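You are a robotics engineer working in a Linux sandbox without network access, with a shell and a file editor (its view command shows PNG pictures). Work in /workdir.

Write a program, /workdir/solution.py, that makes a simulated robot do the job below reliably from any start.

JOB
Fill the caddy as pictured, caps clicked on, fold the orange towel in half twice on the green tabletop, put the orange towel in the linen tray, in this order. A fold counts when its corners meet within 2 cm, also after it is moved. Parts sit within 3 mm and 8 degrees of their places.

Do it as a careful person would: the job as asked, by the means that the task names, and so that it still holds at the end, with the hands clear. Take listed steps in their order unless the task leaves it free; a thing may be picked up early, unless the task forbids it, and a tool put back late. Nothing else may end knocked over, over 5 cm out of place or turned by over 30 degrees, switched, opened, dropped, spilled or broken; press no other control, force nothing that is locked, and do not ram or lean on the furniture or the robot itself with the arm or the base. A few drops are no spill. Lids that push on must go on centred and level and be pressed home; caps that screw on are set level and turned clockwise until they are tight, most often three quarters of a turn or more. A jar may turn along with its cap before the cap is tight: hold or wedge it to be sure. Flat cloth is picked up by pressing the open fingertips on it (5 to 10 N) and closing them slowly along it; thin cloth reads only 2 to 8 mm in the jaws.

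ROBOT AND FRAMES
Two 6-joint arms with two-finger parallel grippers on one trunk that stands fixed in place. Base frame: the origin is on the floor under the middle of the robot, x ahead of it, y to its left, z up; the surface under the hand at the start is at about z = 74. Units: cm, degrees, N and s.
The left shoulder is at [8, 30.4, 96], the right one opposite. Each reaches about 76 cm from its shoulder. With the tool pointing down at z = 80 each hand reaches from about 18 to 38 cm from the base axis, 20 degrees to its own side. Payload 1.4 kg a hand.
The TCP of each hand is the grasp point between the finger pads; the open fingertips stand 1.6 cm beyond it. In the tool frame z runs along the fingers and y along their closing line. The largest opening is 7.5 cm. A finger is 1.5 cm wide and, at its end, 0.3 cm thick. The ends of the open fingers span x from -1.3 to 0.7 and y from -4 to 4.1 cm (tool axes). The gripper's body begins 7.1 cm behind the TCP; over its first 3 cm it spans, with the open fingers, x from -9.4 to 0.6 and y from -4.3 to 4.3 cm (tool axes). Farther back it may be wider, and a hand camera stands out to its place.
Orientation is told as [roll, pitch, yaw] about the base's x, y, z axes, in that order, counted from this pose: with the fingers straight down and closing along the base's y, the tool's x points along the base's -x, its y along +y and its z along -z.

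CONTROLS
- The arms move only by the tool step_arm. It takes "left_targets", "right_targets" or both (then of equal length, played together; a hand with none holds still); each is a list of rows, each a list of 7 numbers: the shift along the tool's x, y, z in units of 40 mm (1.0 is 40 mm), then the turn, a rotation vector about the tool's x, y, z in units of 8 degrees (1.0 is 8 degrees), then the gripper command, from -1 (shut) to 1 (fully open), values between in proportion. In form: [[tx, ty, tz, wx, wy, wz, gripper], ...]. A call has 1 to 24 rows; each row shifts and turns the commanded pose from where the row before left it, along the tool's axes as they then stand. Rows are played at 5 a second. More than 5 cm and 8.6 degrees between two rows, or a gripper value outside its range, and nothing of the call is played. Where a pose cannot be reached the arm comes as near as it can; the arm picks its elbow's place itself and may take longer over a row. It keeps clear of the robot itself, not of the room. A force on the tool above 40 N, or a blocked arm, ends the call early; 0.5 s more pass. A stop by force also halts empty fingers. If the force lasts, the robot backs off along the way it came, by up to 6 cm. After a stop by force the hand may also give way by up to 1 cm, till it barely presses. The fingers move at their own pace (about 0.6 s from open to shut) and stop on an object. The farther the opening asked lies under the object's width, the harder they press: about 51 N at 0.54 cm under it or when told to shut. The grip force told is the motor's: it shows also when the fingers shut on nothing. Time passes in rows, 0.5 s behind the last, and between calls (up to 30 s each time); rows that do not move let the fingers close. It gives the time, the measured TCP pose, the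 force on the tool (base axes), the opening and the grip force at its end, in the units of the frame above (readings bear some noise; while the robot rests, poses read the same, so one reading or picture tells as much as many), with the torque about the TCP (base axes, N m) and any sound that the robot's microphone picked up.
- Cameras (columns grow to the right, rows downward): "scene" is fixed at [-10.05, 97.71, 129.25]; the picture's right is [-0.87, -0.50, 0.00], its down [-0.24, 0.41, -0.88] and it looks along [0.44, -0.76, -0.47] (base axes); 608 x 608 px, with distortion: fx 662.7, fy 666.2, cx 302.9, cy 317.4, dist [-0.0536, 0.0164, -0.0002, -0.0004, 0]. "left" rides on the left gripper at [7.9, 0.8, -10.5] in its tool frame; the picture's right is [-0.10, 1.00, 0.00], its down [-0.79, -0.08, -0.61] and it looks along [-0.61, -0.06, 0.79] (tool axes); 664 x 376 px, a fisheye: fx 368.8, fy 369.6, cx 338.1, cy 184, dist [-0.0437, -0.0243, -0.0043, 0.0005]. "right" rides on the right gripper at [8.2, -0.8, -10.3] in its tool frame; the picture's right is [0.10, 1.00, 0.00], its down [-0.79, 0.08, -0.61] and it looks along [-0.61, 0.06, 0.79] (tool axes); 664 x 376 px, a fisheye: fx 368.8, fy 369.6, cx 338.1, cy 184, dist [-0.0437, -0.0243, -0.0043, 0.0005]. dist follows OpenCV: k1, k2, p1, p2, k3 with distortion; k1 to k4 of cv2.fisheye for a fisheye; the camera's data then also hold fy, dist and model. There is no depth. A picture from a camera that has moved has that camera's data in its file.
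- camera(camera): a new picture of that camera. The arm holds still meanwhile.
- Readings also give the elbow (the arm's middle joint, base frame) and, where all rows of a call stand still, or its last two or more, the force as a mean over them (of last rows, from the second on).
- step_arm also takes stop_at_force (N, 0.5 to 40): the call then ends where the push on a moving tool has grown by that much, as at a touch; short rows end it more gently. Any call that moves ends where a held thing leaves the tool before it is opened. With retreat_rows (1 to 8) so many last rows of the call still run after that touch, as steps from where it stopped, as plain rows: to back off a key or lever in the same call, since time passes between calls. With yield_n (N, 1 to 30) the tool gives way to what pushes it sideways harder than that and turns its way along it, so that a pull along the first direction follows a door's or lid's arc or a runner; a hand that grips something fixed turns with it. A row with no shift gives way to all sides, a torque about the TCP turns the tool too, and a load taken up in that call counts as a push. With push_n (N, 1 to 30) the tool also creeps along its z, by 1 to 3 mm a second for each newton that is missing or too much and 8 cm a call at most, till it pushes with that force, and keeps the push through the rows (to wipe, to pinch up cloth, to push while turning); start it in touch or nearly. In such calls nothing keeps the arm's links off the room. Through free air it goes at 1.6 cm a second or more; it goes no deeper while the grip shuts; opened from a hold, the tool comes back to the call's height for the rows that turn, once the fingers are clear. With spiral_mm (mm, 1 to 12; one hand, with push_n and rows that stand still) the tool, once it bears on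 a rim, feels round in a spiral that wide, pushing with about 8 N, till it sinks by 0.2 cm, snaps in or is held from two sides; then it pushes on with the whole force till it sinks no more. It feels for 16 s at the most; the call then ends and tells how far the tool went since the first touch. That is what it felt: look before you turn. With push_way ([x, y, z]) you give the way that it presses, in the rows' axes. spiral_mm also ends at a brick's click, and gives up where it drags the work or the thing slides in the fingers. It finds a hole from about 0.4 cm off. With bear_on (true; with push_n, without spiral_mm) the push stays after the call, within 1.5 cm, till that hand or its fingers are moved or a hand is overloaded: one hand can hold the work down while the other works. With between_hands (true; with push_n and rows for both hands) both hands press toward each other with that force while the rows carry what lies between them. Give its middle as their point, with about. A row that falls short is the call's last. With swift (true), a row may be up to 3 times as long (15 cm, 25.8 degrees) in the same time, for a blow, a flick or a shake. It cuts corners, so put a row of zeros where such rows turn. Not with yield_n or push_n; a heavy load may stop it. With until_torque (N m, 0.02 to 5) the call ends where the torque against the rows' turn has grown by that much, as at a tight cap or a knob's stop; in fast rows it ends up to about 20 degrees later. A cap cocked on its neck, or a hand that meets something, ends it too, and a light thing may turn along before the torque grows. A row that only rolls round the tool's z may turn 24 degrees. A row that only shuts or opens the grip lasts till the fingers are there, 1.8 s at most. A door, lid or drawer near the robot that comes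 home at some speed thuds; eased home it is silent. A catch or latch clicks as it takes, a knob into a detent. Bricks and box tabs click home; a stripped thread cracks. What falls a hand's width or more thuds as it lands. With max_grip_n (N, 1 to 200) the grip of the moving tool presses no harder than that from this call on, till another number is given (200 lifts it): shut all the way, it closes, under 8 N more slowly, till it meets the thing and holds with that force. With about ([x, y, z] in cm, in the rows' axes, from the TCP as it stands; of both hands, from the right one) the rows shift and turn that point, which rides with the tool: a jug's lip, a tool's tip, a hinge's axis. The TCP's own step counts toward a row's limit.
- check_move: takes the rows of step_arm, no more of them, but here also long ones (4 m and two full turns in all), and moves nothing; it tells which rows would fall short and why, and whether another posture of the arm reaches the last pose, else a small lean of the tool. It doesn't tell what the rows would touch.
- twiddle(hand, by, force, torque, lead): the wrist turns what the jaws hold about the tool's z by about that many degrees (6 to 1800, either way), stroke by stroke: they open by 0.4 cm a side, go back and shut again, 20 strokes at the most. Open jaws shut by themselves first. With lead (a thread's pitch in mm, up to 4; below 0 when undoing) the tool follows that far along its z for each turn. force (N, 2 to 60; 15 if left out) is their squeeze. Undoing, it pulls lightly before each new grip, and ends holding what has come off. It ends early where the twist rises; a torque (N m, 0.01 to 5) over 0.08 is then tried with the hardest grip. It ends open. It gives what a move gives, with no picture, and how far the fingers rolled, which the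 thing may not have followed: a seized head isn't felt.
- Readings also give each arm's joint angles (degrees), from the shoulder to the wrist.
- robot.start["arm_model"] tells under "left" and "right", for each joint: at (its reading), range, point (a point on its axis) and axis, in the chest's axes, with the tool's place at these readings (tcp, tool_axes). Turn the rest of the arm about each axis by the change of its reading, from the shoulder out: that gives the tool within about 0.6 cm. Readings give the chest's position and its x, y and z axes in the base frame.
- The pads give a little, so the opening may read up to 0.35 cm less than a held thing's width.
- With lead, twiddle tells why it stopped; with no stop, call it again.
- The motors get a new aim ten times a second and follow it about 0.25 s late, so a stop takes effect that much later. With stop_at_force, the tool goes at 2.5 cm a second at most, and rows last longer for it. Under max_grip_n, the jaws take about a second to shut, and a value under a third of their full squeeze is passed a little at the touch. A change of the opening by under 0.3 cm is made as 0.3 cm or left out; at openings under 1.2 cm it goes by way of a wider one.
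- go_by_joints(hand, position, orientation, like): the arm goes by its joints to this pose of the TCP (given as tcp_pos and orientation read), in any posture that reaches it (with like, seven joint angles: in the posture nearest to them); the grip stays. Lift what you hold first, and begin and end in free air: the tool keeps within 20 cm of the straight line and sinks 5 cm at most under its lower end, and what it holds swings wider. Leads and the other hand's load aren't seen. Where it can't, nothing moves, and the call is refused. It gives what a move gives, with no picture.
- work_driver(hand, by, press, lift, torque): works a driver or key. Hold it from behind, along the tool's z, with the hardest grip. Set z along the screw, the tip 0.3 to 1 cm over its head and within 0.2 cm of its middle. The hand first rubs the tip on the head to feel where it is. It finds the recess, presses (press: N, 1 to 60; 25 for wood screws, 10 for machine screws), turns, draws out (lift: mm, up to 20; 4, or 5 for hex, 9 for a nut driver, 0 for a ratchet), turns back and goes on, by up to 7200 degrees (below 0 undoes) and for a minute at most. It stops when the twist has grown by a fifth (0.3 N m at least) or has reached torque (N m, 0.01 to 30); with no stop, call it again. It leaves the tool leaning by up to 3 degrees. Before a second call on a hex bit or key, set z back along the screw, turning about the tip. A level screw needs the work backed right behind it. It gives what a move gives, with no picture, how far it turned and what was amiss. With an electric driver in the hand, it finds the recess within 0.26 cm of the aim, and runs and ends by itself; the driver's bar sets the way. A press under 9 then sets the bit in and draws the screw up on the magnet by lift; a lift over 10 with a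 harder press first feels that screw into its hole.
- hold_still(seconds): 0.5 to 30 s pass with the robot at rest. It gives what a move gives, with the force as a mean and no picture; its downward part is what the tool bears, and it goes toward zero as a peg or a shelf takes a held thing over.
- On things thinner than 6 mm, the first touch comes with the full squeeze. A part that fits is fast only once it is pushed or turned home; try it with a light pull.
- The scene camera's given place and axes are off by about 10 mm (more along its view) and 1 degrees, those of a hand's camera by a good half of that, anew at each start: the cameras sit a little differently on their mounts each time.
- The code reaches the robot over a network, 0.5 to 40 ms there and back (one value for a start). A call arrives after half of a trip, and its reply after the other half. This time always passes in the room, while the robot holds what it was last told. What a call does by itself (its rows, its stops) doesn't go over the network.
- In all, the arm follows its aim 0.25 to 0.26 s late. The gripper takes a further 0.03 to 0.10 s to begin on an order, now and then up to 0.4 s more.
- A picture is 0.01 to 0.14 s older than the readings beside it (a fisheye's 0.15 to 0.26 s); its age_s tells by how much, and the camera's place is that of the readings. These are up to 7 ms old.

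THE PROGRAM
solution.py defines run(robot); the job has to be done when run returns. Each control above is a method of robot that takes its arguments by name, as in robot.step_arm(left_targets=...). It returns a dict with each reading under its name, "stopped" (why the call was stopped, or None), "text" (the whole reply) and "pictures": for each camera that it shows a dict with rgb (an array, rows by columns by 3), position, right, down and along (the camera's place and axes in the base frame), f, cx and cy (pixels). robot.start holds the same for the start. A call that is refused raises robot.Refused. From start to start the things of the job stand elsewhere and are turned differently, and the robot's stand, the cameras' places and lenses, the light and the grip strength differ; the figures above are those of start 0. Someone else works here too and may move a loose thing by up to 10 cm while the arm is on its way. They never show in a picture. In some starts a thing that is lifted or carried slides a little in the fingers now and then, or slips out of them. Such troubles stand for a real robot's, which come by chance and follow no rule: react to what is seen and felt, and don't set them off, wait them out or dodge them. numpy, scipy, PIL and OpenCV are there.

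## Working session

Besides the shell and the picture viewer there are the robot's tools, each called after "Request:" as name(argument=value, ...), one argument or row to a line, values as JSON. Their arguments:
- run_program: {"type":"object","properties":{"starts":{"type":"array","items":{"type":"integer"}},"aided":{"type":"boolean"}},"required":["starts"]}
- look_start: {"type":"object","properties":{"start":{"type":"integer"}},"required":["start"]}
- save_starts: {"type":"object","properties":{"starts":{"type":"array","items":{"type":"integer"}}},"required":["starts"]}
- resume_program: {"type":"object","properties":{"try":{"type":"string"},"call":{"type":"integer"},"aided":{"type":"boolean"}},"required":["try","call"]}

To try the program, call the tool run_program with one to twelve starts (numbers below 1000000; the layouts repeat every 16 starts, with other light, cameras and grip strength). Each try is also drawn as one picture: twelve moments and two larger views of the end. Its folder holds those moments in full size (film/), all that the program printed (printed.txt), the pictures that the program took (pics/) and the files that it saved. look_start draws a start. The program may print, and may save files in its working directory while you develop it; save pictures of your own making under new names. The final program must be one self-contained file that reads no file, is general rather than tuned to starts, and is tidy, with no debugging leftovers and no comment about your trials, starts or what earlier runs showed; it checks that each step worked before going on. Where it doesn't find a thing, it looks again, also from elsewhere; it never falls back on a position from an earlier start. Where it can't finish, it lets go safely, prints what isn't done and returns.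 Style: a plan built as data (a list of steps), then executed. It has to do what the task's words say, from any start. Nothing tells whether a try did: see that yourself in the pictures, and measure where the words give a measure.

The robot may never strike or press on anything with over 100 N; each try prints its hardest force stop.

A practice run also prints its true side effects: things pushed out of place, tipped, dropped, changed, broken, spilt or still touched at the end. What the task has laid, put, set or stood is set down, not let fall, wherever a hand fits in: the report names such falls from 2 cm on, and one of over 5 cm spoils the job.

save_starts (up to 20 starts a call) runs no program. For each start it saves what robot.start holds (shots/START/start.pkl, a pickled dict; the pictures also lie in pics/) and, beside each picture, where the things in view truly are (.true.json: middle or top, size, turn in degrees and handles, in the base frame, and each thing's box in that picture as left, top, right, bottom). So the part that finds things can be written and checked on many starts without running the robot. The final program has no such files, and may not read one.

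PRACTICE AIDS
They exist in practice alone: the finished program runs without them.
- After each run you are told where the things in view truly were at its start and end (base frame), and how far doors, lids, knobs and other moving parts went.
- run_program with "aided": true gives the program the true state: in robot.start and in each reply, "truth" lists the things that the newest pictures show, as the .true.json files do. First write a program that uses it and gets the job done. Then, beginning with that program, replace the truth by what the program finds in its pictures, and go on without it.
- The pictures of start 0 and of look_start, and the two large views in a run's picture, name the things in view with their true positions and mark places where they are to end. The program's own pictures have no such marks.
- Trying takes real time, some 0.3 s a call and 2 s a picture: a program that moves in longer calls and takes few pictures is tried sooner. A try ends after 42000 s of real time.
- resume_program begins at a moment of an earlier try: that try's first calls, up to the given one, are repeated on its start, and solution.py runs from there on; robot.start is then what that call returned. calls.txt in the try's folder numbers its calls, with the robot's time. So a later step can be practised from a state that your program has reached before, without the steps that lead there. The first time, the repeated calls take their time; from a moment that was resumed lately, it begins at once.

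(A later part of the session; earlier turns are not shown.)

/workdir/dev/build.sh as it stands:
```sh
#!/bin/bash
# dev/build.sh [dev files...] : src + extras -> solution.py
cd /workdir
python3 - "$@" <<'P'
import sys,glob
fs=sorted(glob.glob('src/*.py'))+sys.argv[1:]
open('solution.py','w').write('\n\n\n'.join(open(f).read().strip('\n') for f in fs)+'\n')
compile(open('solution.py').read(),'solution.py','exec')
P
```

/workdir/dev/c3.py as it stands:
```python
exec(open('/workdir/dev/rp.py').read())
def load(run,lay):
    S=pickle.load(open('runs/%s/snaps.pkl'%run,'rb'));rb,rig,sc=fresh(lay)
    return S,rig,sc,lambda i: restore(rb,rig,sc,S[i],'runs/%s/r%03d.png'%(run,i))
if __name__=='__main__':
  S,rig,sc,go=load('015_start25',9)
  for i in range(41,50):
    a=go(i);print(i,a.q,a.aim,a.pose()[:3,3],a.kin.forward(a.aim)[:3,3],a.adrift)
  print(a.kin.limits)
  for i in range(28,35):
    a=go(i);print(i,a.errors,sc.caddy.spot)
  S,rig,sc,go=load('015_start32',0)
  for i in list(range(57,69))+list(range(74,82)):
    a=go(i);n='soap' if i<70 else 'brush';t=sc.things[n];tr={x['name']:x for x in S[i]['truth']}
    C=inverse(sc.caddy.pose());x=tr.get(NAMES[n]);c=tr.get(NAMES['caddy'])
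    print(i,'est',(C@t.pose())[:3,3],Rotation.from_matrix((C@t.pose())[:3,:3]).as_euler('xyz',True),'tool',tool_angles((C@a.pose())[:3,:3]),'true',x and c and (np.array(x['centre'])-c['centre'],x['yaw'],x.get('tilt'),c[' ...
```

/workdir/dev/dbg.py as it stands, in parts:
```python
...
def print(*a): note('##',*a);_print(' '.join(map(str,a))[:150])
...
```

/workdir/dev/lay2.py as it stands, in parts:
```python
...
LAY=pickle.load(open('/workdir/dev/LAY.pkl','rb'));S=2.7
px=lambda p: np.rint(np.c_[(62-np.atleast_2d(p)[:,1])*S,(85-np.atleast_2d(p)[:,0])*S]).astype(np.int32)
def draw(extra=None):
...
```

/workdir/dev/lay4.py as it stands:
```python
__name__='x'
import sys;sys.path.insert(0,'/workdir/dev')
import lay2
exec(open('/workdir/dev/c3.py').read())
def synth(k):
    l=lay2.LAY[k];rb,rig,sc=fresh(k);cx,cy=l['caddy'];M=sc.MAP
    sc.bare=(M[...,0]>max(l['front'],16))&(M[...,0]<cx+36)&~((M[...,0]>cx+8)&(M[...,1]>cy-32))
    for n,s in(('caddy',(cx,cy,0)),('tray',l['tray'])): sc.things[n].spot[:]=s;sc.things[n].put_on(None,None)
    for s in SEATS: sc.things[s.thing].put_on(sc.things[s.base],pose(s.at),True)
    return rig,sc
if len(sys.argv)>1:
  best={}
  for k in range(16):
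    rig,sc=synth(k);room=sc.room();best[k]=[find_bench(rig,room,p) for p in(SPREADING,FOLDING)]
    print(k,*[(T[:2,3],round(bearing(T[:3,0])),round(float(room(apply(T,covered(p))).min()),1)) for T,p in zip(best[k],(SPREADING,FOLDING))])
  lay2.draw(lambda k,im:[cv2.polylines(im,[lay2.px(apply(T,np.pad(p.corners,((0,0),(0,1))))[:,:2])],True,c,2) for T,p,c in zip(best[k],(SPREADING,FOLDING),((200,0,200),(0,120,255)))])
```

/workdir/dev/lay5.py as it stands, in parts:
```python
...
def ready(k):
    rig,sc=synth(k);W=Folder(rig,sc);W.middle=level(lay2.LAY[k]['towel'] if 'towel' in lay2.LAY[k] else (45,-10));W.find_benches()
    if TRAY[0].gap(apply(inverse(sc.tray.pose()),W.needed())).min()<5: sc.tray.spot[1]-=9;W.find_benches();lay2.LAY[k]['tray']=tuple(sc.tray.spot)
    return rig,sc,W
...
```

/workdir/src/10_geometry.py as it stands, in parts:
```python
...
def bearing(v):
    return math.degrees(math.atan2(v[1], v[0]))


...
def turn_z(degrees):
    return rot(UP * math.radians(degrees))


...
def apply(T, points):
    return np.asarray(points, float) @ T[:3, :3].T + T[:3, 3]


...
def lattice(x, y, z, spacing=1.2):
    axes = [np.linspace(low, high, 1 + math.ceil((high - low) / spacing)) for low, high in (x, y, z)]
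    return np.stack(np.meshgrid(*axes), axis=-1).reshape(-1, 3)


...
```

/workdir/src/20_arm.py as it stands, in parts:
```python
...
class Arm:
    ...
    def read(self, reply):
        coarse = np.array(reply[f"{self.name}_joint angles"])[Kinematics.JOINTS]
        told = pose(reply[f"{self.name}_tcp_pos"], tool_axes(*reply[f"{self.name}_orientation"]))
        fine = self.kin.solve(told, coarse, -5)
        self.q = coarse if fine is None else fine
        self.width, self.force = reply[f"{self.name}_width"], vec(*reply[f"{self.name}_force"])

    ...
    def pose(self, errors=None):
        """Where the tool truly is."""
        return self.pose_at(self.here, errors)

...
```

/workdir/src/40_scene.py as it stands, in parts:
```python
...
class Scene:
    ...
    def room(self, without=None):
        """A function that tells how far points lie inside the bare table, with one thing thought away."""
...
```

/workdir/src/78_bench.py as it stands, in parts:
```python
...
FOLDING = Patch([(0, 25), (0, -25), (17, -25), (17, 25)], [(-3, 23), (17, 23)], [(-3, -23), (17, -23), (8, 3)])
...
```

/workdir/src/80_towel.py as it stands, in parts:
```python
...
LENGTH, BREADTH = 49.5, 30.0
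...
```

```bash
cd /workdir && cat src/75_hands.py src/70_cloth.py; cat dev/lab5.py; cat dev/fb.sh dev/b.sh
```

```text
# ---------------------------------------------------------------- hands on cloth

TIP = vec(-0.12, 0.0, 1.65)
PRESS = 6.0

# A pinch: where the finger on the cloth stands, the way to the other finger, how far off that one starts,
# the hand's yaw and pitch, and the number of layers to take.
Pinch = namedtuple("Pinch", "point out opening yaw pitch layers")


def level(point, z=TABLE_Z):
    return vec(point[0], point[1], z)


def hand_at(tip, yaw, roll=0.0, pitch=0.0):
    """The hand with its fingertips at a point, rolled about a level line along its yaw."""
    R = tool_axes(roll, 0, yaw) @ TOOL_DOWN @ tool_axes(0, pitch, 0)
    return pose(vec(*tip) - R @ TIP, R)


def within_twist(arm, point, yaw):
    """The nearest yaw that the wrist can turn to at a point."""
    straight = bearing(point - arm.kin.points[0])
    return straight + float(np.clip(wrap(yaw - straight), -110, 110))


def tip_of(arm):
    return apply(arm.pose(), TIP)


def leant_out(arm, T, margin=3.0, hinged=False):
    """A pose leant about the fingertips, away from the shoulder, as far as the arm needs to reach it.

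    A hinged hand only rolls, so that cloth still hangs straight from it.
    """
    tip = T @ pose(TIP)
    axis = cross(unit((tip[:3, 3] - arm.kin.points[0]) * (1, 1, 0)), UP)
    if hinged:
        axis = unit(T[:3, 0] * (1, 1, 0) * (T[:3, 0] @ axis))
    for lean in (*range(0, 80, 2), *range(-2, -30, -2)):
        leant = nudged(tip, np.r_[0, 0, 0, math.radians(lean) * axis]) @ pose(-TIP)
        if arm.reaches(leant, margin=margin):
            return leant
    raise Trouble(f"the {arm.name} hand cannot reach {tip[:3, 3].round(1)}")


class Hands:
    """Moves the two hands past each other, and pinches up cloth."""

    def __init__(self, rig, scene):
        self.rig, self.scene = rig, scene

    def other(self, arm):
        return self.rig.left if arm is self.rig.right else self.rig.right

    def steer(self, goals, step=2.5, hinged=False, **options):
        """Take the fingertips on straight lines through lists of poses."""
        poses = {arm: [arm.pose()] for arm in goals}
        for ends in zip(*goals.values()):
            ends = {arm: leant_out(arm, T, 2.0, hinged) for arm, T in zip(goals, ends)}
            count = max(steps_between(poses[arm][-1], T, step) for arm, T in ends.items())
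            for arm, T in ends.items():
                A, B = poses[arm][-1] @ pose(TIP), T @ pose(TIP)
                poses[arm] += [leant_out(arm, blend(A, B, (i + 1) / count) @ pose(-TIP), 0.5, hinged) for i in range(count)]
        paths = {arm: arm.along(poses[arm][1:]) for arm in goals}
        arm = next(iter(goals))
        theirs = paths.get(self.other(arm), itertools.repeat(None))
        gap = min(apart(arm, T, self.other(arm), q) for T, q in zip(poses[arm][1:], theirs))
        if gap < 2:
            note("APART", gap)
        if gap < 0:
            raise Trouble("the hands would meet")
        for arm in goals:
            gaps = [clearance(self.scene, T, arm.opening, (self.scene.tray,)) for T in poses[arm]]
            if min(gaps) < 1:
                note("NEAR", arm.name, min(gaps), poses[arm][np.argmin(gaps)][:3, 3])
            if min(gaps) < min(gaps[0], 0) - 0.5:
                raise Trouble(f"something is in the {arm.name} hand's way")
        self.rig.play(paths, **options)

    def stand_by(self, arm):
        park(self.rig, arm)

    @staticmethod
    def pinching(pinch, width):
        """The hand in a pinch, at a width of its jaws. It is rolled so that the outer finger is on the table."""
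        side = np.sign(heading(pinch.yaw + 90) @ pinch.out)
        slope = 0.44 * pinch.layers / max(width, 4.4)
        middle = pinch.point + (pinch.out * math.sqrt(1 - slope ** 2) + UP * slope) * width / 2
        return hand_at(middle, pinch.yaw, -side * math.degrees(math.asin(slope)), pinch.pitch)

    def plan(self, arm, point, out, opening, yaws=None, pitch=-15, layers=1):
        """The most comfortable pinch that the hand has room for, or None."""
        yaws = sorted((wrap(bearing(out) + turn) for turn in (90, -90)), key=lambda yaw: abs(yaw - facing(arm, point))) if yaws is None else yaws
        for yaw, lean in itertools.product(yaws, (0, -5, -10, 5, -15, 10, -20, 15, -25, 20, -30, 25, 30, 35, 40)):
            pinch = Pinch(level(point), out, opening, yaw, pitch + lean, layers)
            wide, shut = self.pinching(pinch, opening), self.pinching(pinch, 0.0)
            poses = wide, shut, self.pinching(pinch, 4.4), shifted(wide, 4 * UP)
            if (arm.reaches(*poses) and clearance(self.scene, wide, opening) > 0.7
                    and min(apart(arm, T, self.other(arm)) for T in poses) > 1.0):
                return pinch
        return None

    def hover(self, arm, pinch, height):
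        """Come in from the hand's own side, to a height above a pinch."""
        T = shifted(self.pinching(pinch, pinch.opening), height * UP)
        aside = unit((tip_of(arm) - T[:3, 3]) * (1, 1, 0)) * min(5.0, norm((tip_of(arm) - T[:3, 3])[:2]))
        self.steer({arm: [shifted(T, aside + 3 * UP), T]}, 3.0, opening=pinch.opening, rest=2)

    def pinch(self, arm, pinch):
        """Pin the cloth with one finger and sweep its edge up with the other. Returns whether the hand holds it."""
        rig = self.rig
        rig.move(arm, self.pinching(pinch, pinch.opening), 0.7)
        rig.play({arm: [arm.goal] * 2}, push=-PRESS * UP, rest=1, max_grip_n=200)
        for _ in range(4):
            widths = np.linspace(arm.opening, 0, 2 + int(arm.opening / 0.45))[1:]
            try:
                rig.play({arm: arm.along([self.pinching(pinch, width) for width in widths])}, 0.0, -PRESS * UP, rest=2)
                break
            except Stopped:
                note("STOP", arm.name, arm.force, arm.width, tip_of(arm))
                arm.adrift, arm.opening = False, arm.width
        rig.play({arm: [arm.goal] + arm.line(shifted(self.pinching(pinch, 0.0), 2 * UP), 0.7, arm.goal)}, rest=1)
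        note("pinched", arm.name, pinch.point[:2], round(pinch.yaw), pinch.pitch, arm.width)
        return self.holds(arm)

    def let_go(self, pinches):
        """Open as the pinches were shut, so that the inner fingers stay put and the edges fall flat. Then rise."""
        opening = min(pinch.opening for pinch in pinches.values())
        widths = np.linspace(0, opening, 11)[1:]
        self.rig.play({arm: arm.along([leant_out(arm, self.pinching(pinch, width), 0.5) for width in widths])
                       for arm, pinch in pinches.items()}, opening, rest=4)
        self.steer({arm: [shifted(arm.pose(), 3 * UP)] for arm in pinches}, 1.0, rest=2)

    @staticmethod
    def holds(arm):
        return arm.opening < 0.1 and 0.12 < arm.width < 3.5
# ---------------------------------------------------------------- the towel in pictures

CLOTH = 0.5
PACE = 0.15

# A corner of the towel's outline: its point, the ways of its two edges (the cloth lies anticlockwise from
# the first), its angle, and how far it is from being a sharp meeting of straight edges.
Corner = namedtuple("Corner", "point edges angle flaw")


def inward(corner):
    return unit(corner.edges[0] + corner.edges[1])


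def line_through(points):
    """The middle, direction and scatter of points that lie along a line."""
    middle = points.mean(axis=0)
    _, spread, axes = np.linalg.svd(points - middle, full_matrices=False)
    return middle, axes[0] * np.sign(axes[0] @ (points[-1] - points[0])), spread[1] / math.sqrt(len(points))


def meeting(a, along_a, b, along_b):
    return a + along_a * cross(b - a, along_b)[2] / (cross(along_a, along_b)[2] or 1e-9)


class Silhouette:
    """The towel's outline in a picture, laid on the table: evenly spaced points, anticlockwise from above."""

    def __init__(self, view, thick=CLOTH):
        self.view = view
        core = cv2.morphologyEx((view.labels == ORANGE).astype(np.uint8), cv2.MORPH_OPEN, np.ones((5, 5), np.uint8))
        rim = (cv2.dilate(core, np.ones((11, 11), np.uint8)) > 0) & (view.ruddy > 0.27) & (view.labels != UNSEEN)
        self.mask, self.loops = np.zeros(core.shape, np.uint8), []
        for contour in cv2.findContours(rim.astype(np.uint8), cv2.RETR_EXTERNAL, cv2.CHAIN_APPROX_NONE)[0]:
            if cv2.contourArea(contour) > 250:
                self.trace(contour, thick)

    def trace(self, contour, thick):
        view, pixels = self.view, contour[:, 0].astype(float)
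        smooth = ndimage.gaussian_filter1d(pixels, 2.0, axis=0, mode="wrap")
        normals = unit(np.roll(smooth, -1, axis=0) - np.roll(smooth, 1, axis=0))[:, ::-1] * (-1, 1)
        pixels = ndimage.gaussian_filter1d(pixels, 0.8, axis=0, mode="wrap") + 0.3 * normals
        foot = view.on_level(pixels, TABLE_Z)
        if np.median(foot[:, 0]) > 85 or np.median(np.abs(foot[:, 1])) > 75:
            return
        cv2.fillPoly(self.mask, [contour], 1)
        beyond = np.array([view.labels_at(pixels + reach * normals) for reach in (3, 6, 9)])
        free = (beyond != UNSEEN).all(axis=0) & view.showing(1 << TABLE | 1 << DARK, beyond).any(axis=0)
        ground = view.on_level(smooth, TABLE_Z)
        out = cross(np.roll(ground, -1, axis=0) - np.roll(ground, 1, axis=0), UP[None])
        turned_away = np.einsum("ij,ij->i", out, foot - view.eye) > 0
        points = view.on_level(pixels, TABLE_Z + thick * ndimage.uniform_filter1d(turned_away * 1.0, 3, mode="wrap"))
        points[:, 2] = TABLE_Z
        run = np.r_[0, np.cumsum(np.minimum(np.linalg.norm(np.diff(points, axis=0), axis=1), 3.0))]
        even = np.arange(0, run[-1], PACE)
        self.loops.append((np.column_stack([np.interp(even, run, axis) for axis in points.T]), np.interp(even, run, free) > 0.99))

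    def border(self):
        """The points at which the towel meets the bare table."""
        return np.vstack([np.zeros((0, 3))] + [points[free] for points, free in self.loops])

    def covers(self, points):
        """For points on the table: 1 where the towel shows, 0 where something else does, nan where nothing does."""
        pixels = self.view.project(points)
        shown = self.view.sample(self.mask, pixels.reshape(1, -1, 2)).reshape(pixels.shape[:-1])
        return np.where(self.view.labels_at(pixels) == UNSEEN, np.nan, shown)

    def straights(self, least=4.0, bent=0.45):
        """The straight stretches of the border, each as its two ends in anticlockwise order."""
        found = []
        for points, free in self.loops:
            bends = cv2.approxPolyDP(points[:, None, :2].astype(np.float32), bent, True)[:, 0]
            cuts = np.union1d(cdist(bends, points[:, :2]).argmin(axis=1), np.flatnonzero(free != np.roll(free, 1)))
            for first, last in zip(cuts, np.r_[cuts[1:], cuts[0] + len(points)]):
                stretch = np.arange(first, last + 1) % len(points)
                if len(stretch) * PACE >= least and free[stretch[1:-1]].all():
                    middle, along, _ = line_through(points[stretch[2:-2]])
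                    found.append(middle + np.outer((points[stretch[[0, -1]]] - middle) @ along, along))
        return found

    def corners(self, reach=3.0):
        """Where two straight edges meet at about a right angle, the plainest first."""
        found, far = [], round(reach / PACE)
        for points, free in self.loops:
            if len(points) < 4 * far:
                continue
            ahead, behind = (unit(np.roll(points, -k, axis=0) - points) for k in (far // 2, -far // 2))
            bend = np.degrees(np.arctan2(cross(ahead, behind)[:, 2], np.einsum("ij,ij->i", ahead, behind))) % 360
            for i in np.flatnonzero((bend == ndimage.minimum_filter1d(bend, far, mode="wrap")) & (bend < 135)):
                sides = [np.arange(i + 3 * way, i + far * way, way) % len(points) for way in (1, -1)]
                sides = [side[:np.argmin(np.r_[free[side], False])] for side in sides]
                if min(map(len, sides)) > 0.45 * far and free[i]:
                    (a, first, rough_a), (b, second, rough_b) = (line_through(points[side]) for side in sides)
                    point, angle = meeting(a, first, b, second), (bearing(second) - bearing(first)) % 360
                    blunt = np.linalg.norm(points[np.arange(i - 4, i + 5) % len(points)] - point, axis=1).min()
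                    flaw = blunt + 4 * (rough_a + rough_b) + abs(angle - 90) / 60
                    found.append(Corner(point, np.array([first, second]), angle, flaw))
        return sorted(found, key=lambda corner: corner.flaw)


class Footprint:
    """The part of the table that the towel covers, as far as several pictures agree on it."""

    GRID = lattice((10, 85), (-70, 35), (TABLE_Z + 0.3,) * 2, 0.5).reshape(211, 151, 3)

    def __init__(self, silhouettes):
        votes = np.array([silhouette.covers(self.GRID) for silhouette in silhouettes])
        parts, count = ndimage.label(ndimage.binary_opening((votes == 1).any(axis=0) & ~(votes == 0).any(axis=0)))
        self.mask = parts == 1 + np.argmax(np.bincount(parts.ravel(), minlength=2)[1:])
        self.points = self.GRID[self.mask] * (1, 1, 0) + TABLE_Z * UP
        self.area = 0.25 * len(self.points)
        if self.area < 60:
            raise Trouble("the towel does not show")
        self.middle = self.points.mean(axis=0)

    def ends(self):
        """The two points that lie farthest apart."""
        hull = self.points[ConvexHull(self.points[:, :2]).vertices]
        return hull[list(np.unravel_index(cdist(hull, hull).argmax(), (len(hull),) * 2))]

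    def rectangle(self):
        """The smallest rectangle around it: its middle, the way and the lengths of its sides, and how well it is filled."""
        corners = np.pad(cv2.boxPoints(cv2.minAreaRect(self.points[:, :2].astype(np.float32))), ((0, 0), (0, 1))).astype(float)
        long, short = sorted((corners[1] - corners[0], corners[2] - corners[1]), key=norm, reverse=True)
        size = norm(long) + 0.3, norm(short) + 0.3
        return level(corners.mean(axis=0)), unit(long), size, self.area / (size[0] * size[1])

    def ends_towards(self, way):
        """Points of the outline, a few centimetres apart, from the one that lies farthest some way."""
        rim, ends = self.GRID[self.mask & ~ndimage.binary_erosion(self.mask)], []
        for point in rim[np.argsort(-rim @ way)]:
            if (point - self.middle) @ way > 0 and all(norm(point - end) > 2.5 for end in ends):
                ends.append(level(point))
        return ends

    def outward(self, point):
        """The way out of the towel at a point of its outline."""
        return unit(level(point) - self.points[np.linalg.norm(self.points - level(point), axis=1) < 7].mean(axis=0))
def tailframe():
    """x towards the tail, origin in the stack's middle"""
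    return W.find_folded(R,LENGTH/2)@pose((0,0,0),turn_z(-90*W.spine))
def way(T,pts,yaw=0,pitch=0,step=1.0,opening=None,label=''):
    H.steer({R:[hand_at(apply(T,p),bearing(T[:3,0])+yaw,0,pitch) for p in pts]},step,opening=opening,rest=1);tell(label+' '+str(R.force))
def peek(p,yaw=0,h=86):
    rig.travel(R,vantage(sc,R,level(p),h,0,yaw),h,WIDEST);sc.look(R)
def folded():
    W.hands.pinch(L,W.corner_pinch(L,C0,0));W.stretch();W.fold_lengthwise();W.fold_across()
def held(robot):
    global C0
    start(robot,['073_start50']);C0=W.corner_near(L,vec(28.89,13.44,74),2,0.9);W.taken[L]=C0
def run(robot):
    try: body(robot)
    except Exception: note(__import__('traceback').format_exc())
    finally: dump()
def rel(label,yaw):
    C=truec();C=(C-C[0]*(1,1,0))@turn_z(yaw)-(0,0,74);note(label,' | '.join('%.1f %.1f %.1f'%tuple(c) for c in C),'MAX %.1f'%cdist(C[:,:2],C[:,:2]).max(),truec()[0,:2],R.width,TRUTH.get('linen tray',{}).get('centre'))
def side(p): 
    rig.travel(L,vantage(sc,L,level(p),88,-30,-70),88,WIDEST)
#!/bin/bash
# fb.sh "args of go_on" : the whole program with logging
cd /workdir; echo "def run(robot): go_on(robot,$1)" > dev/_run.py; dev/build.sh dev/dbg.py dev/res.py dev/tdbg.py dev/full.py dev/_run.py
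#!/bin/bash
cd /workdir; dev/build.sh dev/dbg.py dev/res.py dev/tdbg.py dev/lab2.py dev/lab3.py dev/lab4.py dev/lab5.py dev/$1.py
```

```bash
cd /workdir && cat dev/lay5.py dev/lay6.py; cat dev/lab4.py; cat dev/full.py
```

```text
import sys;sys.argv=sys.argv[:1]
exec(open('/workdir/dev/lay4.py').read())
def note(*a): pass
def ready(k):
    rig,sc=synth(k);W=Folder(rig,sc);W.middle=level(lay2.LAY[k]['towel'] if 'towel' in lay2.LAY[k] else (45,-10));W.find_benches()
    if TRAY[0].gap(apply(inverse(sc.tray.pose()),W.needed())).min()<5: sc.tray.spot[1]-=9;W.find_benches();lay2.LAY[k]['tray']=tuple(sc.tray.spot)
    return rig,sc,W
if 'NODRAW' not in globals():
  best={}
  for k in range(16):
    t=time.time();rig,sc,W=ready(k);room=sc.room();h=sc.things['coin holder'];h.spot[:]=(35,20,0);best[k]=W,out_of_the_way(sc,h,W.needed())
    print(k,*[(T[:2,3],round(bearing(T[:3,0])),round(float(room(apply(T,covered(p))).min()),1)) for T,p in zip((W.spreading,W.folding),(SPREADING,FOLDING))],[round(norm(l[1]-l[0])) for l in W.lanes.values()],len(best[k][1]),round(time.time()-t,1))
  def f(k,im):
    W,sp=best[k]
    for T,p,c in zip((W.spreading,W.folding),(SPREADING,FOLDING),((200,0,200),(0,120,255))): cv2.polylines(im,[lay2.px(apply(T,np.pad(p.corners,((0,0),(0,1))))[:,:2])],True,c,1)
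    for l in W.lanes.values(): cv2.polylines(im,[lay2.px(l[:,:2])],False,(0,0,0),2)
    for T in sp[:1]: cv2.circle(im,tuple(map(int,lay2.px(T[None,:2,3])[0])),4,(0,0,255),-1)
  lay2.draw(f)
NODRAW=1
exec(open('/workdir/dev/lay5.py').read())
MSG=[]
def note(*a): MSG.append(a)
def shot(*a): pass
def tell(*a): pass
def fake(rig):
    def play(paths,opening=None,push=(0,0,0),rest=0,**o):
        for a,p in paths.items():
            a.q=p[-1].copy();a.restart(a.q);a.adrift=False
            if opening is not None: a.opening=opening
    rig.play=play;rig.settle=lambda a:setattr(a,'adrift',False)
    rig.set_jaws=lambda arms,o,**k:[setattr(a,'opening',o) for a in arms]
if 'NORUN' not in globals():
  for k in range(16):
    rig,sc,W=ready(k);fake(rig);L,R=rig.arms;H=W.hands
    h=sc.things['coin holder'];sp=out_of_the_way(sc,h,W.needed())
    out=[]
    for a in (L,R):
        b=H.other(a);MSG.clear()
        try:
            H.stand_by(b);H.stand_by(a)
            H.steer({a:[hand_at(apply(W.spreading,(5,a.side*20,3)),-60*a.side)]});a.opening=0;a.width=0.4
            W.middle=apply(W.spreading,(8,0,0))
            W.trail(a);s,e=W.lanes[a.name];way=unit(s-e);res=[]
            for back in (38,44,50):
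                tip=e+back*way
                p=H.plan(b,tip-3.6*way,way,4.8,pitch=-5);res.append(None if p is None else (round(p.yaw),p.pitch))
            tip=e+46*way;p=H.plan(b,tip-3.6*way,way,4.8,pitch=-5)
            for share,yaw in ((0.35,50),(0.2,20)):
                T=vantage(sc,b,level(s+share*(e-s)),CRUISE,0,-yaw*b.side);res.append(round(apart(b,T,a)));rig.travel(b,T,CRUISE,WIDEST)
            H.hover(b,p,4.0);rig.move(b,H.pinching(p,0));b.opening=0;b.width=.4
            W.span=max(W.between_hands(),24.0)
            W.carry([{arm: shifted(arm.pose(), 10 * UP) for arm in W.arms}, W.held(W.spreading, 2, 34)])
            out.append((a.name,s[:2].round(),e[:2].round(),res,MSG[:]))
        except Exception as t: out.append((a.name,'FAIL',repr(t),MSG[:]))
        for x in rig.arms: x.opening=7.5
    print(k,*out,sep='\n   ')
def start(robot,runs=()):
    global F,W
    snap=setup(robot,runs);F=Filler(rig,sc);W=adopt(Folder(rig,sc),snap)
def strip():
    """middle of the near edge, along (to the right), into, width; by the right camera"""
    m=(W.tails[L]+W.tails[R])/2;u=unit(W.tails[R]-W.tails[L]);f=cross(UP,u)
    S=W.view(R,m+3*f,bearing(f),100,1.0);b=S.border();s,d=(b-m)@u,(b-m)@f
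    ends=[np.median(s[(k*s>21)&(d>2)&(d<12)]) for k in(-1,1)];near,far=[np.median(d[(np.abs(s)<8)&(np.abs(d-k)<4)]) for k in(0,15)]
    note('strip',ends,near,far,'own tail',(W.tails[R]-m)@u);return m+np.mean(ends)*u+near*f,u,f,far-near
def gap():
    C=truec()[:,:2];return round(float(cdist(C,C).max()),1)
_tell=tell
def tell(label=''): _tell(label+(' MAX %s'%gap() if 'orange towel' in TRUTH and gap()<12 else ''))
_finit=Folder.__init__
def _finit2(self,*a): _finit(self,*a);adopt(self,TDBG.get('snap'))
Folder.__init__=_finit2
def go_on(robot,runs=(),first=None,last=None,tries=None):
    global Scene
    rig,sc,snap=begin(robot,runs);TDBG['snap']=snap;S=Scene;Scene=lambda r:sc;steps=plan(rig);Scene=S;n=[s.name for s in steps]
    steps=steps[n.index(first) if first else 0:n.index(last)+1 if last else None];n=[s.name for s in steps]
    steps=[s._replace(needs=s.needs if s.needs in n else None,tries=tries or s.tries) for s in steps]
    try: print('left:',execute(steps))
    finally: dump()
```

```bash
cd /workdir && cat src/50_reach.py; cat runs/076_start50/log.txt | cut -c1-220
```

```text
# ---------------------------------------------------------------- room for the hand

CRUISE = 90.0


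@functools.lru_cache(maxsize=32)
def finger_points(opening):
    points = []
    for z in np.arange(1.65, -6.5, -0.8):
        back = np.interp(-z, (-1.65, 0.62, 2.9, 4.9, 5.6), (-0.75, -2.55, -4.7, -7.7, -9.6))
        thickness = np.interp(-z, (-1.65, 0.62, 3.0, 6.0), (0.3, 0.7, 1.6, 2.4))
        for x in np.linspace(back, 0.55, 2 + int(0.55 - back)):
            outer = opening / 2 + np.interp(x, (back, 0.55), (0.3 + 0.25 * thickness, thickness))
            points += [(x, side * y, z) for side in (1, -1) for y in (opening / 2, outer)]
    return np.array(points)


def clearance(scene, T, opening, between=()):
    """How near the hand at T comes to anything but the table. The fingers may touch what is between them."""
    body = apply(T, HAND_BODY)
    points = np.vstack([body, apply(T, finger_points(round(opening, 1)))])
    gaps = [from_trunk(points) - 0.5, body[:, 2].min() - TABLE_Z - 0.8]
    if scene.caddy.found:
        local = apply(inverse(scene.caddy.pose()), points)
        gaps.append(np.maximum(0.8 * (7.5 + 0.73 * local[:, 2] - local[:, 0]), -34 - local[:, 1]).min())
    for thing in scene.things.values():
        if thing.found and not isinstance(thing.holder, Arm):
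            local = apply(inverse(thing.pose()), body if thing in between else points)
            local = local[np.linalg.norm(local, axis=1) < 18]
            low = 2.1 if thing is scene.caddy else 0.0
            gaps += [piece.gap(local).min() for piece in thing.shape if len(local) and piece.high[2] > low]
    return min(gaps)


def bulk(arm, q):
    """Balls that make up an arm at these joint angles: their middles and radii."""
    T, joints, _ = arm.kin.chain(q)
    hand = apply(T, np.vstack([HAND_BODY, finger_points(5.0)[::4]]))
    links = np.vstack([np.linspace(joints[i], joints[i + 1], count) for i, count in ((2, 9), (3, 3), (4, 3))])
    return np.vstack([hand, links]), np.r_[np.zeros(len(hand)), np.full(len(links), 4.5)]


def apart(arm, T, other, q=None):
    """How far an arm with its hand at T keeps from the other arm."""
    joints = arm.joints_for(T)
    if joints is None:
        return -math.inf
    (mine, sizes), (theirs, their_sizes) = bulk(arm, joints), bulk(other, other.here if q is None else q)
    return (cdist(mine, theirs) - sizes[:, None] - their_sizes).min()


def facing(arm, point):
    """The hand's most natural yaw at a point."""
    return float(np.clip(0.6 * bearing(point - arm.kin.points[0]), -45, 45))


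def in_line_of_sight(scene, eye, point):
    """Whether neither the robot nor a tall thing stands between an eye and a point."""
    rays = unit(point + np.array([(0, 0, 0), (0, 0, TABLE_Z - point[2])]) - eye)
    solids = [(piece, np.eye(4)) for piece in FURNITURE]
    solids += [(piece, thing.pose()) for thing in scene.things.values() if thing.found and thing.height > 5
               and not isinstance(thing.holder, Arm) and norm((thing.pose()[:3, 3] - point)[:2]) > 2 for piece in thing.shape[:3]]
    return all(piece.entry(apply(inverse(T), eye), rays @ T[:3, :3]).min() > norm(point - eye) for piece, T in solids)


def vantage(scene, arm, point, height, pitch=-5.0, yaw=None):
    """A free pose, with the TCP at a height, from which the hand's camera has a point well in view."""
    yaw = facing(arm, point) if yaw is None else yaw
    choices = itertools.product((0, 15, -15, 30, -30, 50, -50, 75, -75, 100, -100), (0, 10, -10, -20, 20), (25, 18, 32), (0, 4))
    hidden = []
    for turn, lean, angle, rise in sorted(choices, key=lambda c: abs(c[0]) + 1.5 * abs(c[1]) + 2 * abs(c[2] - 25) + 6 * c[3]):
        R = tool_axes(0, pitch + lean, yaw + turn)
        eye, ray = R @ arm.mount[:3, 3], R @ vec(-math.sin(math.radians(angle)), 0, math.cos(math.radians(angle)))
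        if ray[2] < -0.3:
            T = pose(point - eye - ray * (point[2] - eye[2] - height - rise) / ray[2], R)
            clear = in_line_of_sight(scene, T[:3, 3] + eye, point)
            if (clear or not hidden) and clearance(scene, T, WIDEST) > 1.5 and arm.reaches(T):
                if clear:
                    return T
                hidden.append(T)
    if not hidden:
        raise Trouble(f"the {arm.name} hand finds no place to look at {point.round()} from")
    return hidden[0]


# A grip: the height of the point taken on the thing, that point in the tool's frame, the jaws' width for each
# turn of the hand against the thing (None: any turn), the squeeze, the room beside the fingers, the best pitch.
Grip = namedtuple("Grip", "height point widths force room pitch")

# A hold: the hand's poses in the frames of the thing and of its seat, and the jaws' width on it and before.
Hold = namedtuple("Hold", "pick place width opening gaps cost")


def comfort(gap):
    return float(np.interp(gap, (-1, 0, 0.5, 1.5), (-6, -2, -0.4, 0)))


def choose_hold(scene, arm, thing, grip, base, seat, ways_in, shunned=()):
    """How to take a thing and seat it upright, with the most room for the hand at both ends.

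    ways_in are the poses, in the seat's frame, that the thing passes on its way there.
    """
    thin, lying = thing.name == "coin", thing.pose()
    between = (thing, thing.holder, None if base is scene.caddy else base)

    def best(at, turn, roll, pitch, opening, tried=()):
        ranked, upright = [], bearing(at[:3, 0])
        for yaw in range(-120, 121, 10) if turn is None else [wrap(upright + turn)]:
            R = tool_axes(roll, pitch, yaw)
            T = pose(apply(at, (0, 0, grip.height)) - R @ grip.point, R)
            gap = clearance(scene, T, opening, between)
            repeats = sum(math.degrees(norm(rotvec(R @ other.T))) < 14 for other in tried)
            hidden = at is lying and not in_line_of_sight(scene, apply(T, arm.mount[:3, 3]) + 3 * UP, at[:3, 3] + UP)
            cost = abs(wrap(yaw - facing(arm, at[:3, 3]))) / 150 + 0.8 * repeats + 0.5 * hidden - comfort(gap)
            ranked.append((cost, gap, T))
        for cost, gap, T in sorted(ranked, key=lambda entry: entry[0]):
            passed = [shifted(T, 5 * UP)] if at is lying else [at @ way @ inverse(at) @ T for way in ways_in]
            if gap > -0.6 and arm.reaches(T, *passed, margin=3.0):
                least = min(gap, clearance(scene, passed[-1], opening, between))
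                return cost + comfort(gap) - comfort(least), least, inverse(at) @ T
        return math.inf, None, None

    def cheapest(entries):
        return min(entries, key=lambda entry: entry[0])

    def taken(turns, width, roll, pitches):
        entries = []
        for room, turn, pitch in itertools.product((grip.room, 0.55 * grip.room), turns, pitches):
            opening = min(WIDEST, width + 2 * room)
            cost, gap, T = best(lying, turn, roll, pitch, opening, shunned)
            entries.append((cost + 0.6 * (grip.room - room) + abs(pitch - grip.pitch) / 120, gap, T, opening))
        return cheapest(entries)

    options, pitches = [], range(30, -51, -5)
    any_way = taken((0, 180), grip.widths[0], 0, pitches) if thin else None
    for (turn, width), pitch in itertools.product(grip.widths.items(), pitches):
        turns = [None] if turn is None else [turn, turn + 180]
        for roll in range(-12, 13, 3) if thin else (0, 8, -8) if turn else (0,):
            cost, gap, place = cheapest(best(seat, way, roll, pitch, width + 0.5) for way in turns)
            if place is not None:
                pick = any_way or taken(turns, width, roll, [pitch])
                cost += pick[0] + abs(pitch - grip.pitch) / 120 + abs(roll) / 30 + 0.3 * bool(turn)
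                options.append((cost, Hold(pick[2], place, width, pick[3], (pick[1], gap), cost)))
    cost, hold = min(options, key=lambda entry: entry[0], default=(math.inf, None))
    return hold if cost < math.inf else None


def free_spots(scene, thing):
    """Places on the table that are easy to reach, the clearest first."""
    others = np.array([other.pose()[:3, 3] for other in scene.things.values() if other.found and other is not thing])
    others = np.vstack([others, apply(scene.caddy.pose(), lattice((-6, 6), (-11, 11), (0, 0), 4))])
    spots = lattice((30, 42), (10, 50), (TABLE_Z, TABLE_Z), 2.0)
    room = np.linalg.norm((spots[:, None] - others)[..., :2], axis=2).min(axis=1)
    worth = np.minimum(room, 11) - 0.1 * np.linalg.norm(spots - thing.pose()[:3, 3], axis=1)
    return [spots[i] for i in np.argsort(-worth) if scene.may_lie_at(spots[i] + (-3, 3, 0))]
  [-1 c0] resumed 074_start50 11 0.009999999999999787
  [0 c534] rectangle [37.77  3.46 74.  ] [ 0.17 -0.98  0.  ] (27.120866220468322, 18.02610129647938) 0.8089862201799821
  [0 c534] start 0.0 0.0 0.3 | 1.0 1.5 3.2 | -0.7 0.7 1.6 | 0.5 0.7 1.1 MAX 1.8 [40.8 15.4] 7.37 None
  [1 c536] tray [ 51.5  -53.46] 6.676397097766312 [ 43.75 -30.39] -79.992023266981 [50.2, -54.2, 76.2]
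  [1 c536] tray wall 0.3
  [2 c544] tray [ 44.03 -30.42] -79.27033102045228 [ 43.75 -30.39] -79.992023266981 [43.2, -31.0, 76.2]
  [3 c546] end right [39.92 -8.73] 84 34 [array([-0.43, -0.06,  0.22]), array([7.58, 7.81, 8.21])]
  [3 c546] pinched right [39.3 -3.4] 10 0 1.06
  [3 c546] spine 0.0 0.0 0.3 | 1.0 1.4 3.1 | -0.7 0.7 1.7 | 0.5 0.7 1.1 MAX 1.7 [40.6 15.6] 1.06 [43.2, -31.0, 76.2]
  [4 c552] [(-22, 7.5)] 0.0 0.0 0.3 | 1.0 1.4 3.1 | -0.7 0.7 1.7 | 0.5 0.6 1.1 MAX 1.7 [41.9  9.7] 0.91 [43.2, -31.0, 76.2]
  [5 c554] [(-14, 7.5)] 0.0 0.0 0.3 | 1.0 1.3 3.1 | -0.7 0.7 1.7 | 0.5 0.7 1.1 MAX 1.8 [43.6  2. ] 0.91 [43.2, -31.0, 76.2]
  [6 c556] [(-6, 7.5)] 0.0 0.0 0.3 | 0.5 1.4 2.4 | -0.7 0.8 1.1 | 0.6 0.6 0.8 MAX 1.5 [45.5 -7.4] 0.91 [43.2, -31.0, 76.2]
  [7 c558] [(0, 6)] 0.0 0.0 5.0 | 5.6 0.8 3.5 | 4.7 0.4 5.7 | 1.1 0.2 5.4 MAX 5.7 [ 46.8 -15.2] 0.91 [43.2, -31.0, 76.2]
  [8 c560] [(4, 4.5), (8, 3.0)] 0.0 0.0 0.7 | 0.6 1.1 3.6 | -0.9 0.7 2.1 | 0.2 0.3 1.4 MAX 1.6 [ 46.9 -18.3] 0.91 [43.2, -31.0, 76.2]
  [9 c562] let go 0.0 0.0 0.7 | 0.6 1.1 3.6 | -1.0 0.6 2.1 | 0.1 0.3 1.4 MAX 1.7 [ 47.  -18.7] 5.47 [43.2, -31.0, 76.2]
```

```bash
cd /workdir && cat dev/lay4.py dev/lay2.py | head -90; cat > dev/lay7.py <<'EOF'
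NODRAW=1
exec(open('/workdir/dev/lay5.py').read())
best={}
for k in range(16):
    was=lay2.LAY[k]['tray']
    rig,sc,W=ready(k);room=sc.room(sc.tray)
    spine=W.folding@pose((BREADTH/4,0,0),turn_z(-90));goal=spine@pose((22,0,0))
    pts=apply(goal,lattice((-15.5,15.5),(-10.5,10.5),(0,0),1.0))
    best[k]=W,goal
    print(k,np.round(was,0),np.round(sc.tray.spot),W.folding[:2,3],round(bearing(W.folding[:3,0])),goal[:2,3].round(),round(room(pts).min(),1))
def f(k,im):
    W,goal=best[k]
    cv2.polylines(im,[lay2.px(apply(W.folding,np.pad(FOLDING.corners,((0,0),(0,1))))[:,:2])],True,(0,120,255),1)
    cv2.polylines(im,[lay2.px(apply(goal,np.array([(-15.5,-10.5,0),(15.5,-10.5,0),(15.5,10.5,0),(-15.5,10.5,0)]))[:,:2])],True,(255,0,0),1)
lay2.draw(f)
EOF
dev/build.sh && python3 dev/lay7.py
```

```text
__name__='x'
import sys;sys.path.insert(0,'/workdir/dev')
import lay2
exec(open('/workdir/dev/c3.py').read())
def synth(k):
    l=lay2.LAY[k];rb,rig,sc=fresh(k);cx,cy=l['caddy'];M=sc.MAP
    sc.bare=(M[...,0]>max(l['front'],16))&(M[...,0]<cx+36)&~((M[...,0]>cx+8)&(M[...,1]>cy-32))
    for n,s in(('caddy',(cx,cy,0)),('tray',l['tray'])): sc.things[n].spot[:]=s;sc.things[n].put_on(None,None)
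    for s in SEATS: sc.things[s.thing].put_on(sc.things[s.base],pose(s.at),True)
    return rig,sc
if len(sys.argv)>1:
  best={}
  for k in range(16):
    rig,sc=synth(k);room=sc.room();best[k]=[find_bench(rig,room,p) for p in(SPREADING,FOLDING)]
    print(k,*[(T[:2,3],round(bearing(T[:3,0])),round(float(room(apply(T,covered(p))).min()),1)) for T,p in zip(best[k],(SPREADING,FOLDING))])
  lay2.draw(lambda k,im:[cv2.polylines(im,[lay2.px(apply(T,np.pad(p.corners,((0,0),(0,1))))[:,:2])],True,c,2) for T,p,c in zip(best[k],(SPREADING,FOLDING),((200,0,200),(0,120,255)))])
import pickle,numpy as np,cv2,sys
sys.path.insert(0,'/workdir/dev');from lay import boxpts
LAY=pickle.load(open('/workdir/dev/LAY.pkl','rb'));S=2.7
px=lambda p: np.rint(np.c_[(62-np.atleast_2d(p)[:,1])*S,(85-np.atleast_2d(p)[:,0])*S]).astype(np.int32)
def draw(extra=None):
  ims=[]
  for k,l in enumerate(LAY):
    im=np.full((int(78*S),int(135*S),3),255,np.uint8);cc=np.array(l['caddy'])
    cv2.fillPoly(im,[px(boxpts(cc+(2,-37.5),(132,68),90))],(200,230,200))
    cv2.fillPoly(im,[px(boxpts(cc,(21.6,12.4),90))],(150,150,150))
    cv2.fillPoly(im,[px(boxpts(cc+(20,-2),(52,20),90))],(235,235,255))
    cv2.fillPoly(im,[px(boxpts((0,0),(31,90),0))],(60,60,60))
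    cv2.fillPoly(im,[px(boxpts(l['tray'],(31,21),l['tray'][2]))],(255,120,0))
    cv2.circle(im,tuple(px(l['holder'])[0]),int(2*S),(0,0,0),-1);cv2.circle(im,tuple(px(l['towel'])[0]),int(3*S),(0,120,255),-1)
    for y in (30.4,-30.4): cv2.circle(im,tuple(px([8,y])[0]),int(54*S),(0,0,255),1)
    if extra: extra(k,im)
    cv2.putText(im,str(k),(3,15),0,0.6,(0,0,0),2);ims.append(cv2.copyMakeBorder(im,1,1,1,1,0))
  cv2.imwrite('/workdir/v/m.png',np.vstack([np.hstack(ims[i:i+4]) for i in range(0,16,4)]))
if __name__=='__main__':
  draw(lambda k,im: cv2.polylines(im,[px(boxpts((78,-40),(15,50),0))],True,(0,120,255),1) if k==0 else 0)
  for k,l in enumerate(LAY): print(k,*[np.round(v).astype(int).tolist() for v in l.values()])
0 [ 37. -36.  -8.] [ 37. -45.  -8.] [31. -4.] 0 [ 38. -26.] 11.5
1 [ 41. -39. -18.] [ 41. -48. -18.] [33. -4.] 0 [ 40. -26.] 11.5
2 [ 50. -45.   6.] [ 50. -54.   6.] [ 29. -14.] 0 [ 36. -36.] 7.5
3 [ 37. -48.  -2.] [ 37. -57.  -2.] [ 30. -15.] 0 [ 38. -37.] 8.5
4 [ 51. -46.  19.] [ 51. -55.  19.] [ 31. -12.] 0 [ 38. -34.] 4.5
5 [ 40. -38.  -2.] [ 40. -47.  -2.] [32. -3.] 0 [ 40. -25.] 5.5
6 [ 42. -57.  13.] [ 42. -66.  13.] [ 29. -17.] -5 [ 35. -40.] 4.2
7 [ 48. -46.   1.] [ 48. -54.   1.] [ 33. -12.] 0 [ 40. -34.] 1.5
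8 [ 49. -40.  -6.] [ 49. -48.  -6.] [28. -7.] 0 [ 36. -29.] 1.5
9 [ 54. -44.  13.] [ 54. -52.  13.] [34. -9.] 0 [ 42. -31.] 2.5
10 [ 56. -46.   9.] [ 56. -55.   9.] [35. -6.] 0 [ 42. -28.] 3.5
11 [ 52. -50. -11.] [ 52. -59. -11.] [34. -9.] 0 [ 42. -31.] 2.5
12 [ 46. -58.  19.] [ 46. -67.  19.] [ 29. -17.] -5 [ 35. -40.] 4.2
13 [ 43. -33.  -2.] [ 43. -42.  -2.] [28. -1.] 0 [ 36. -23.] 1.5
14 [ 42. -44.  24.] [ 42. -54.  24.] [28. -7.] 0 [ 36. -29.] 8.5
15 [ 50. -52. -10.] [ 50. -52. -10.] [29. -9.] 0 [ 36. -31.] 7.5
```

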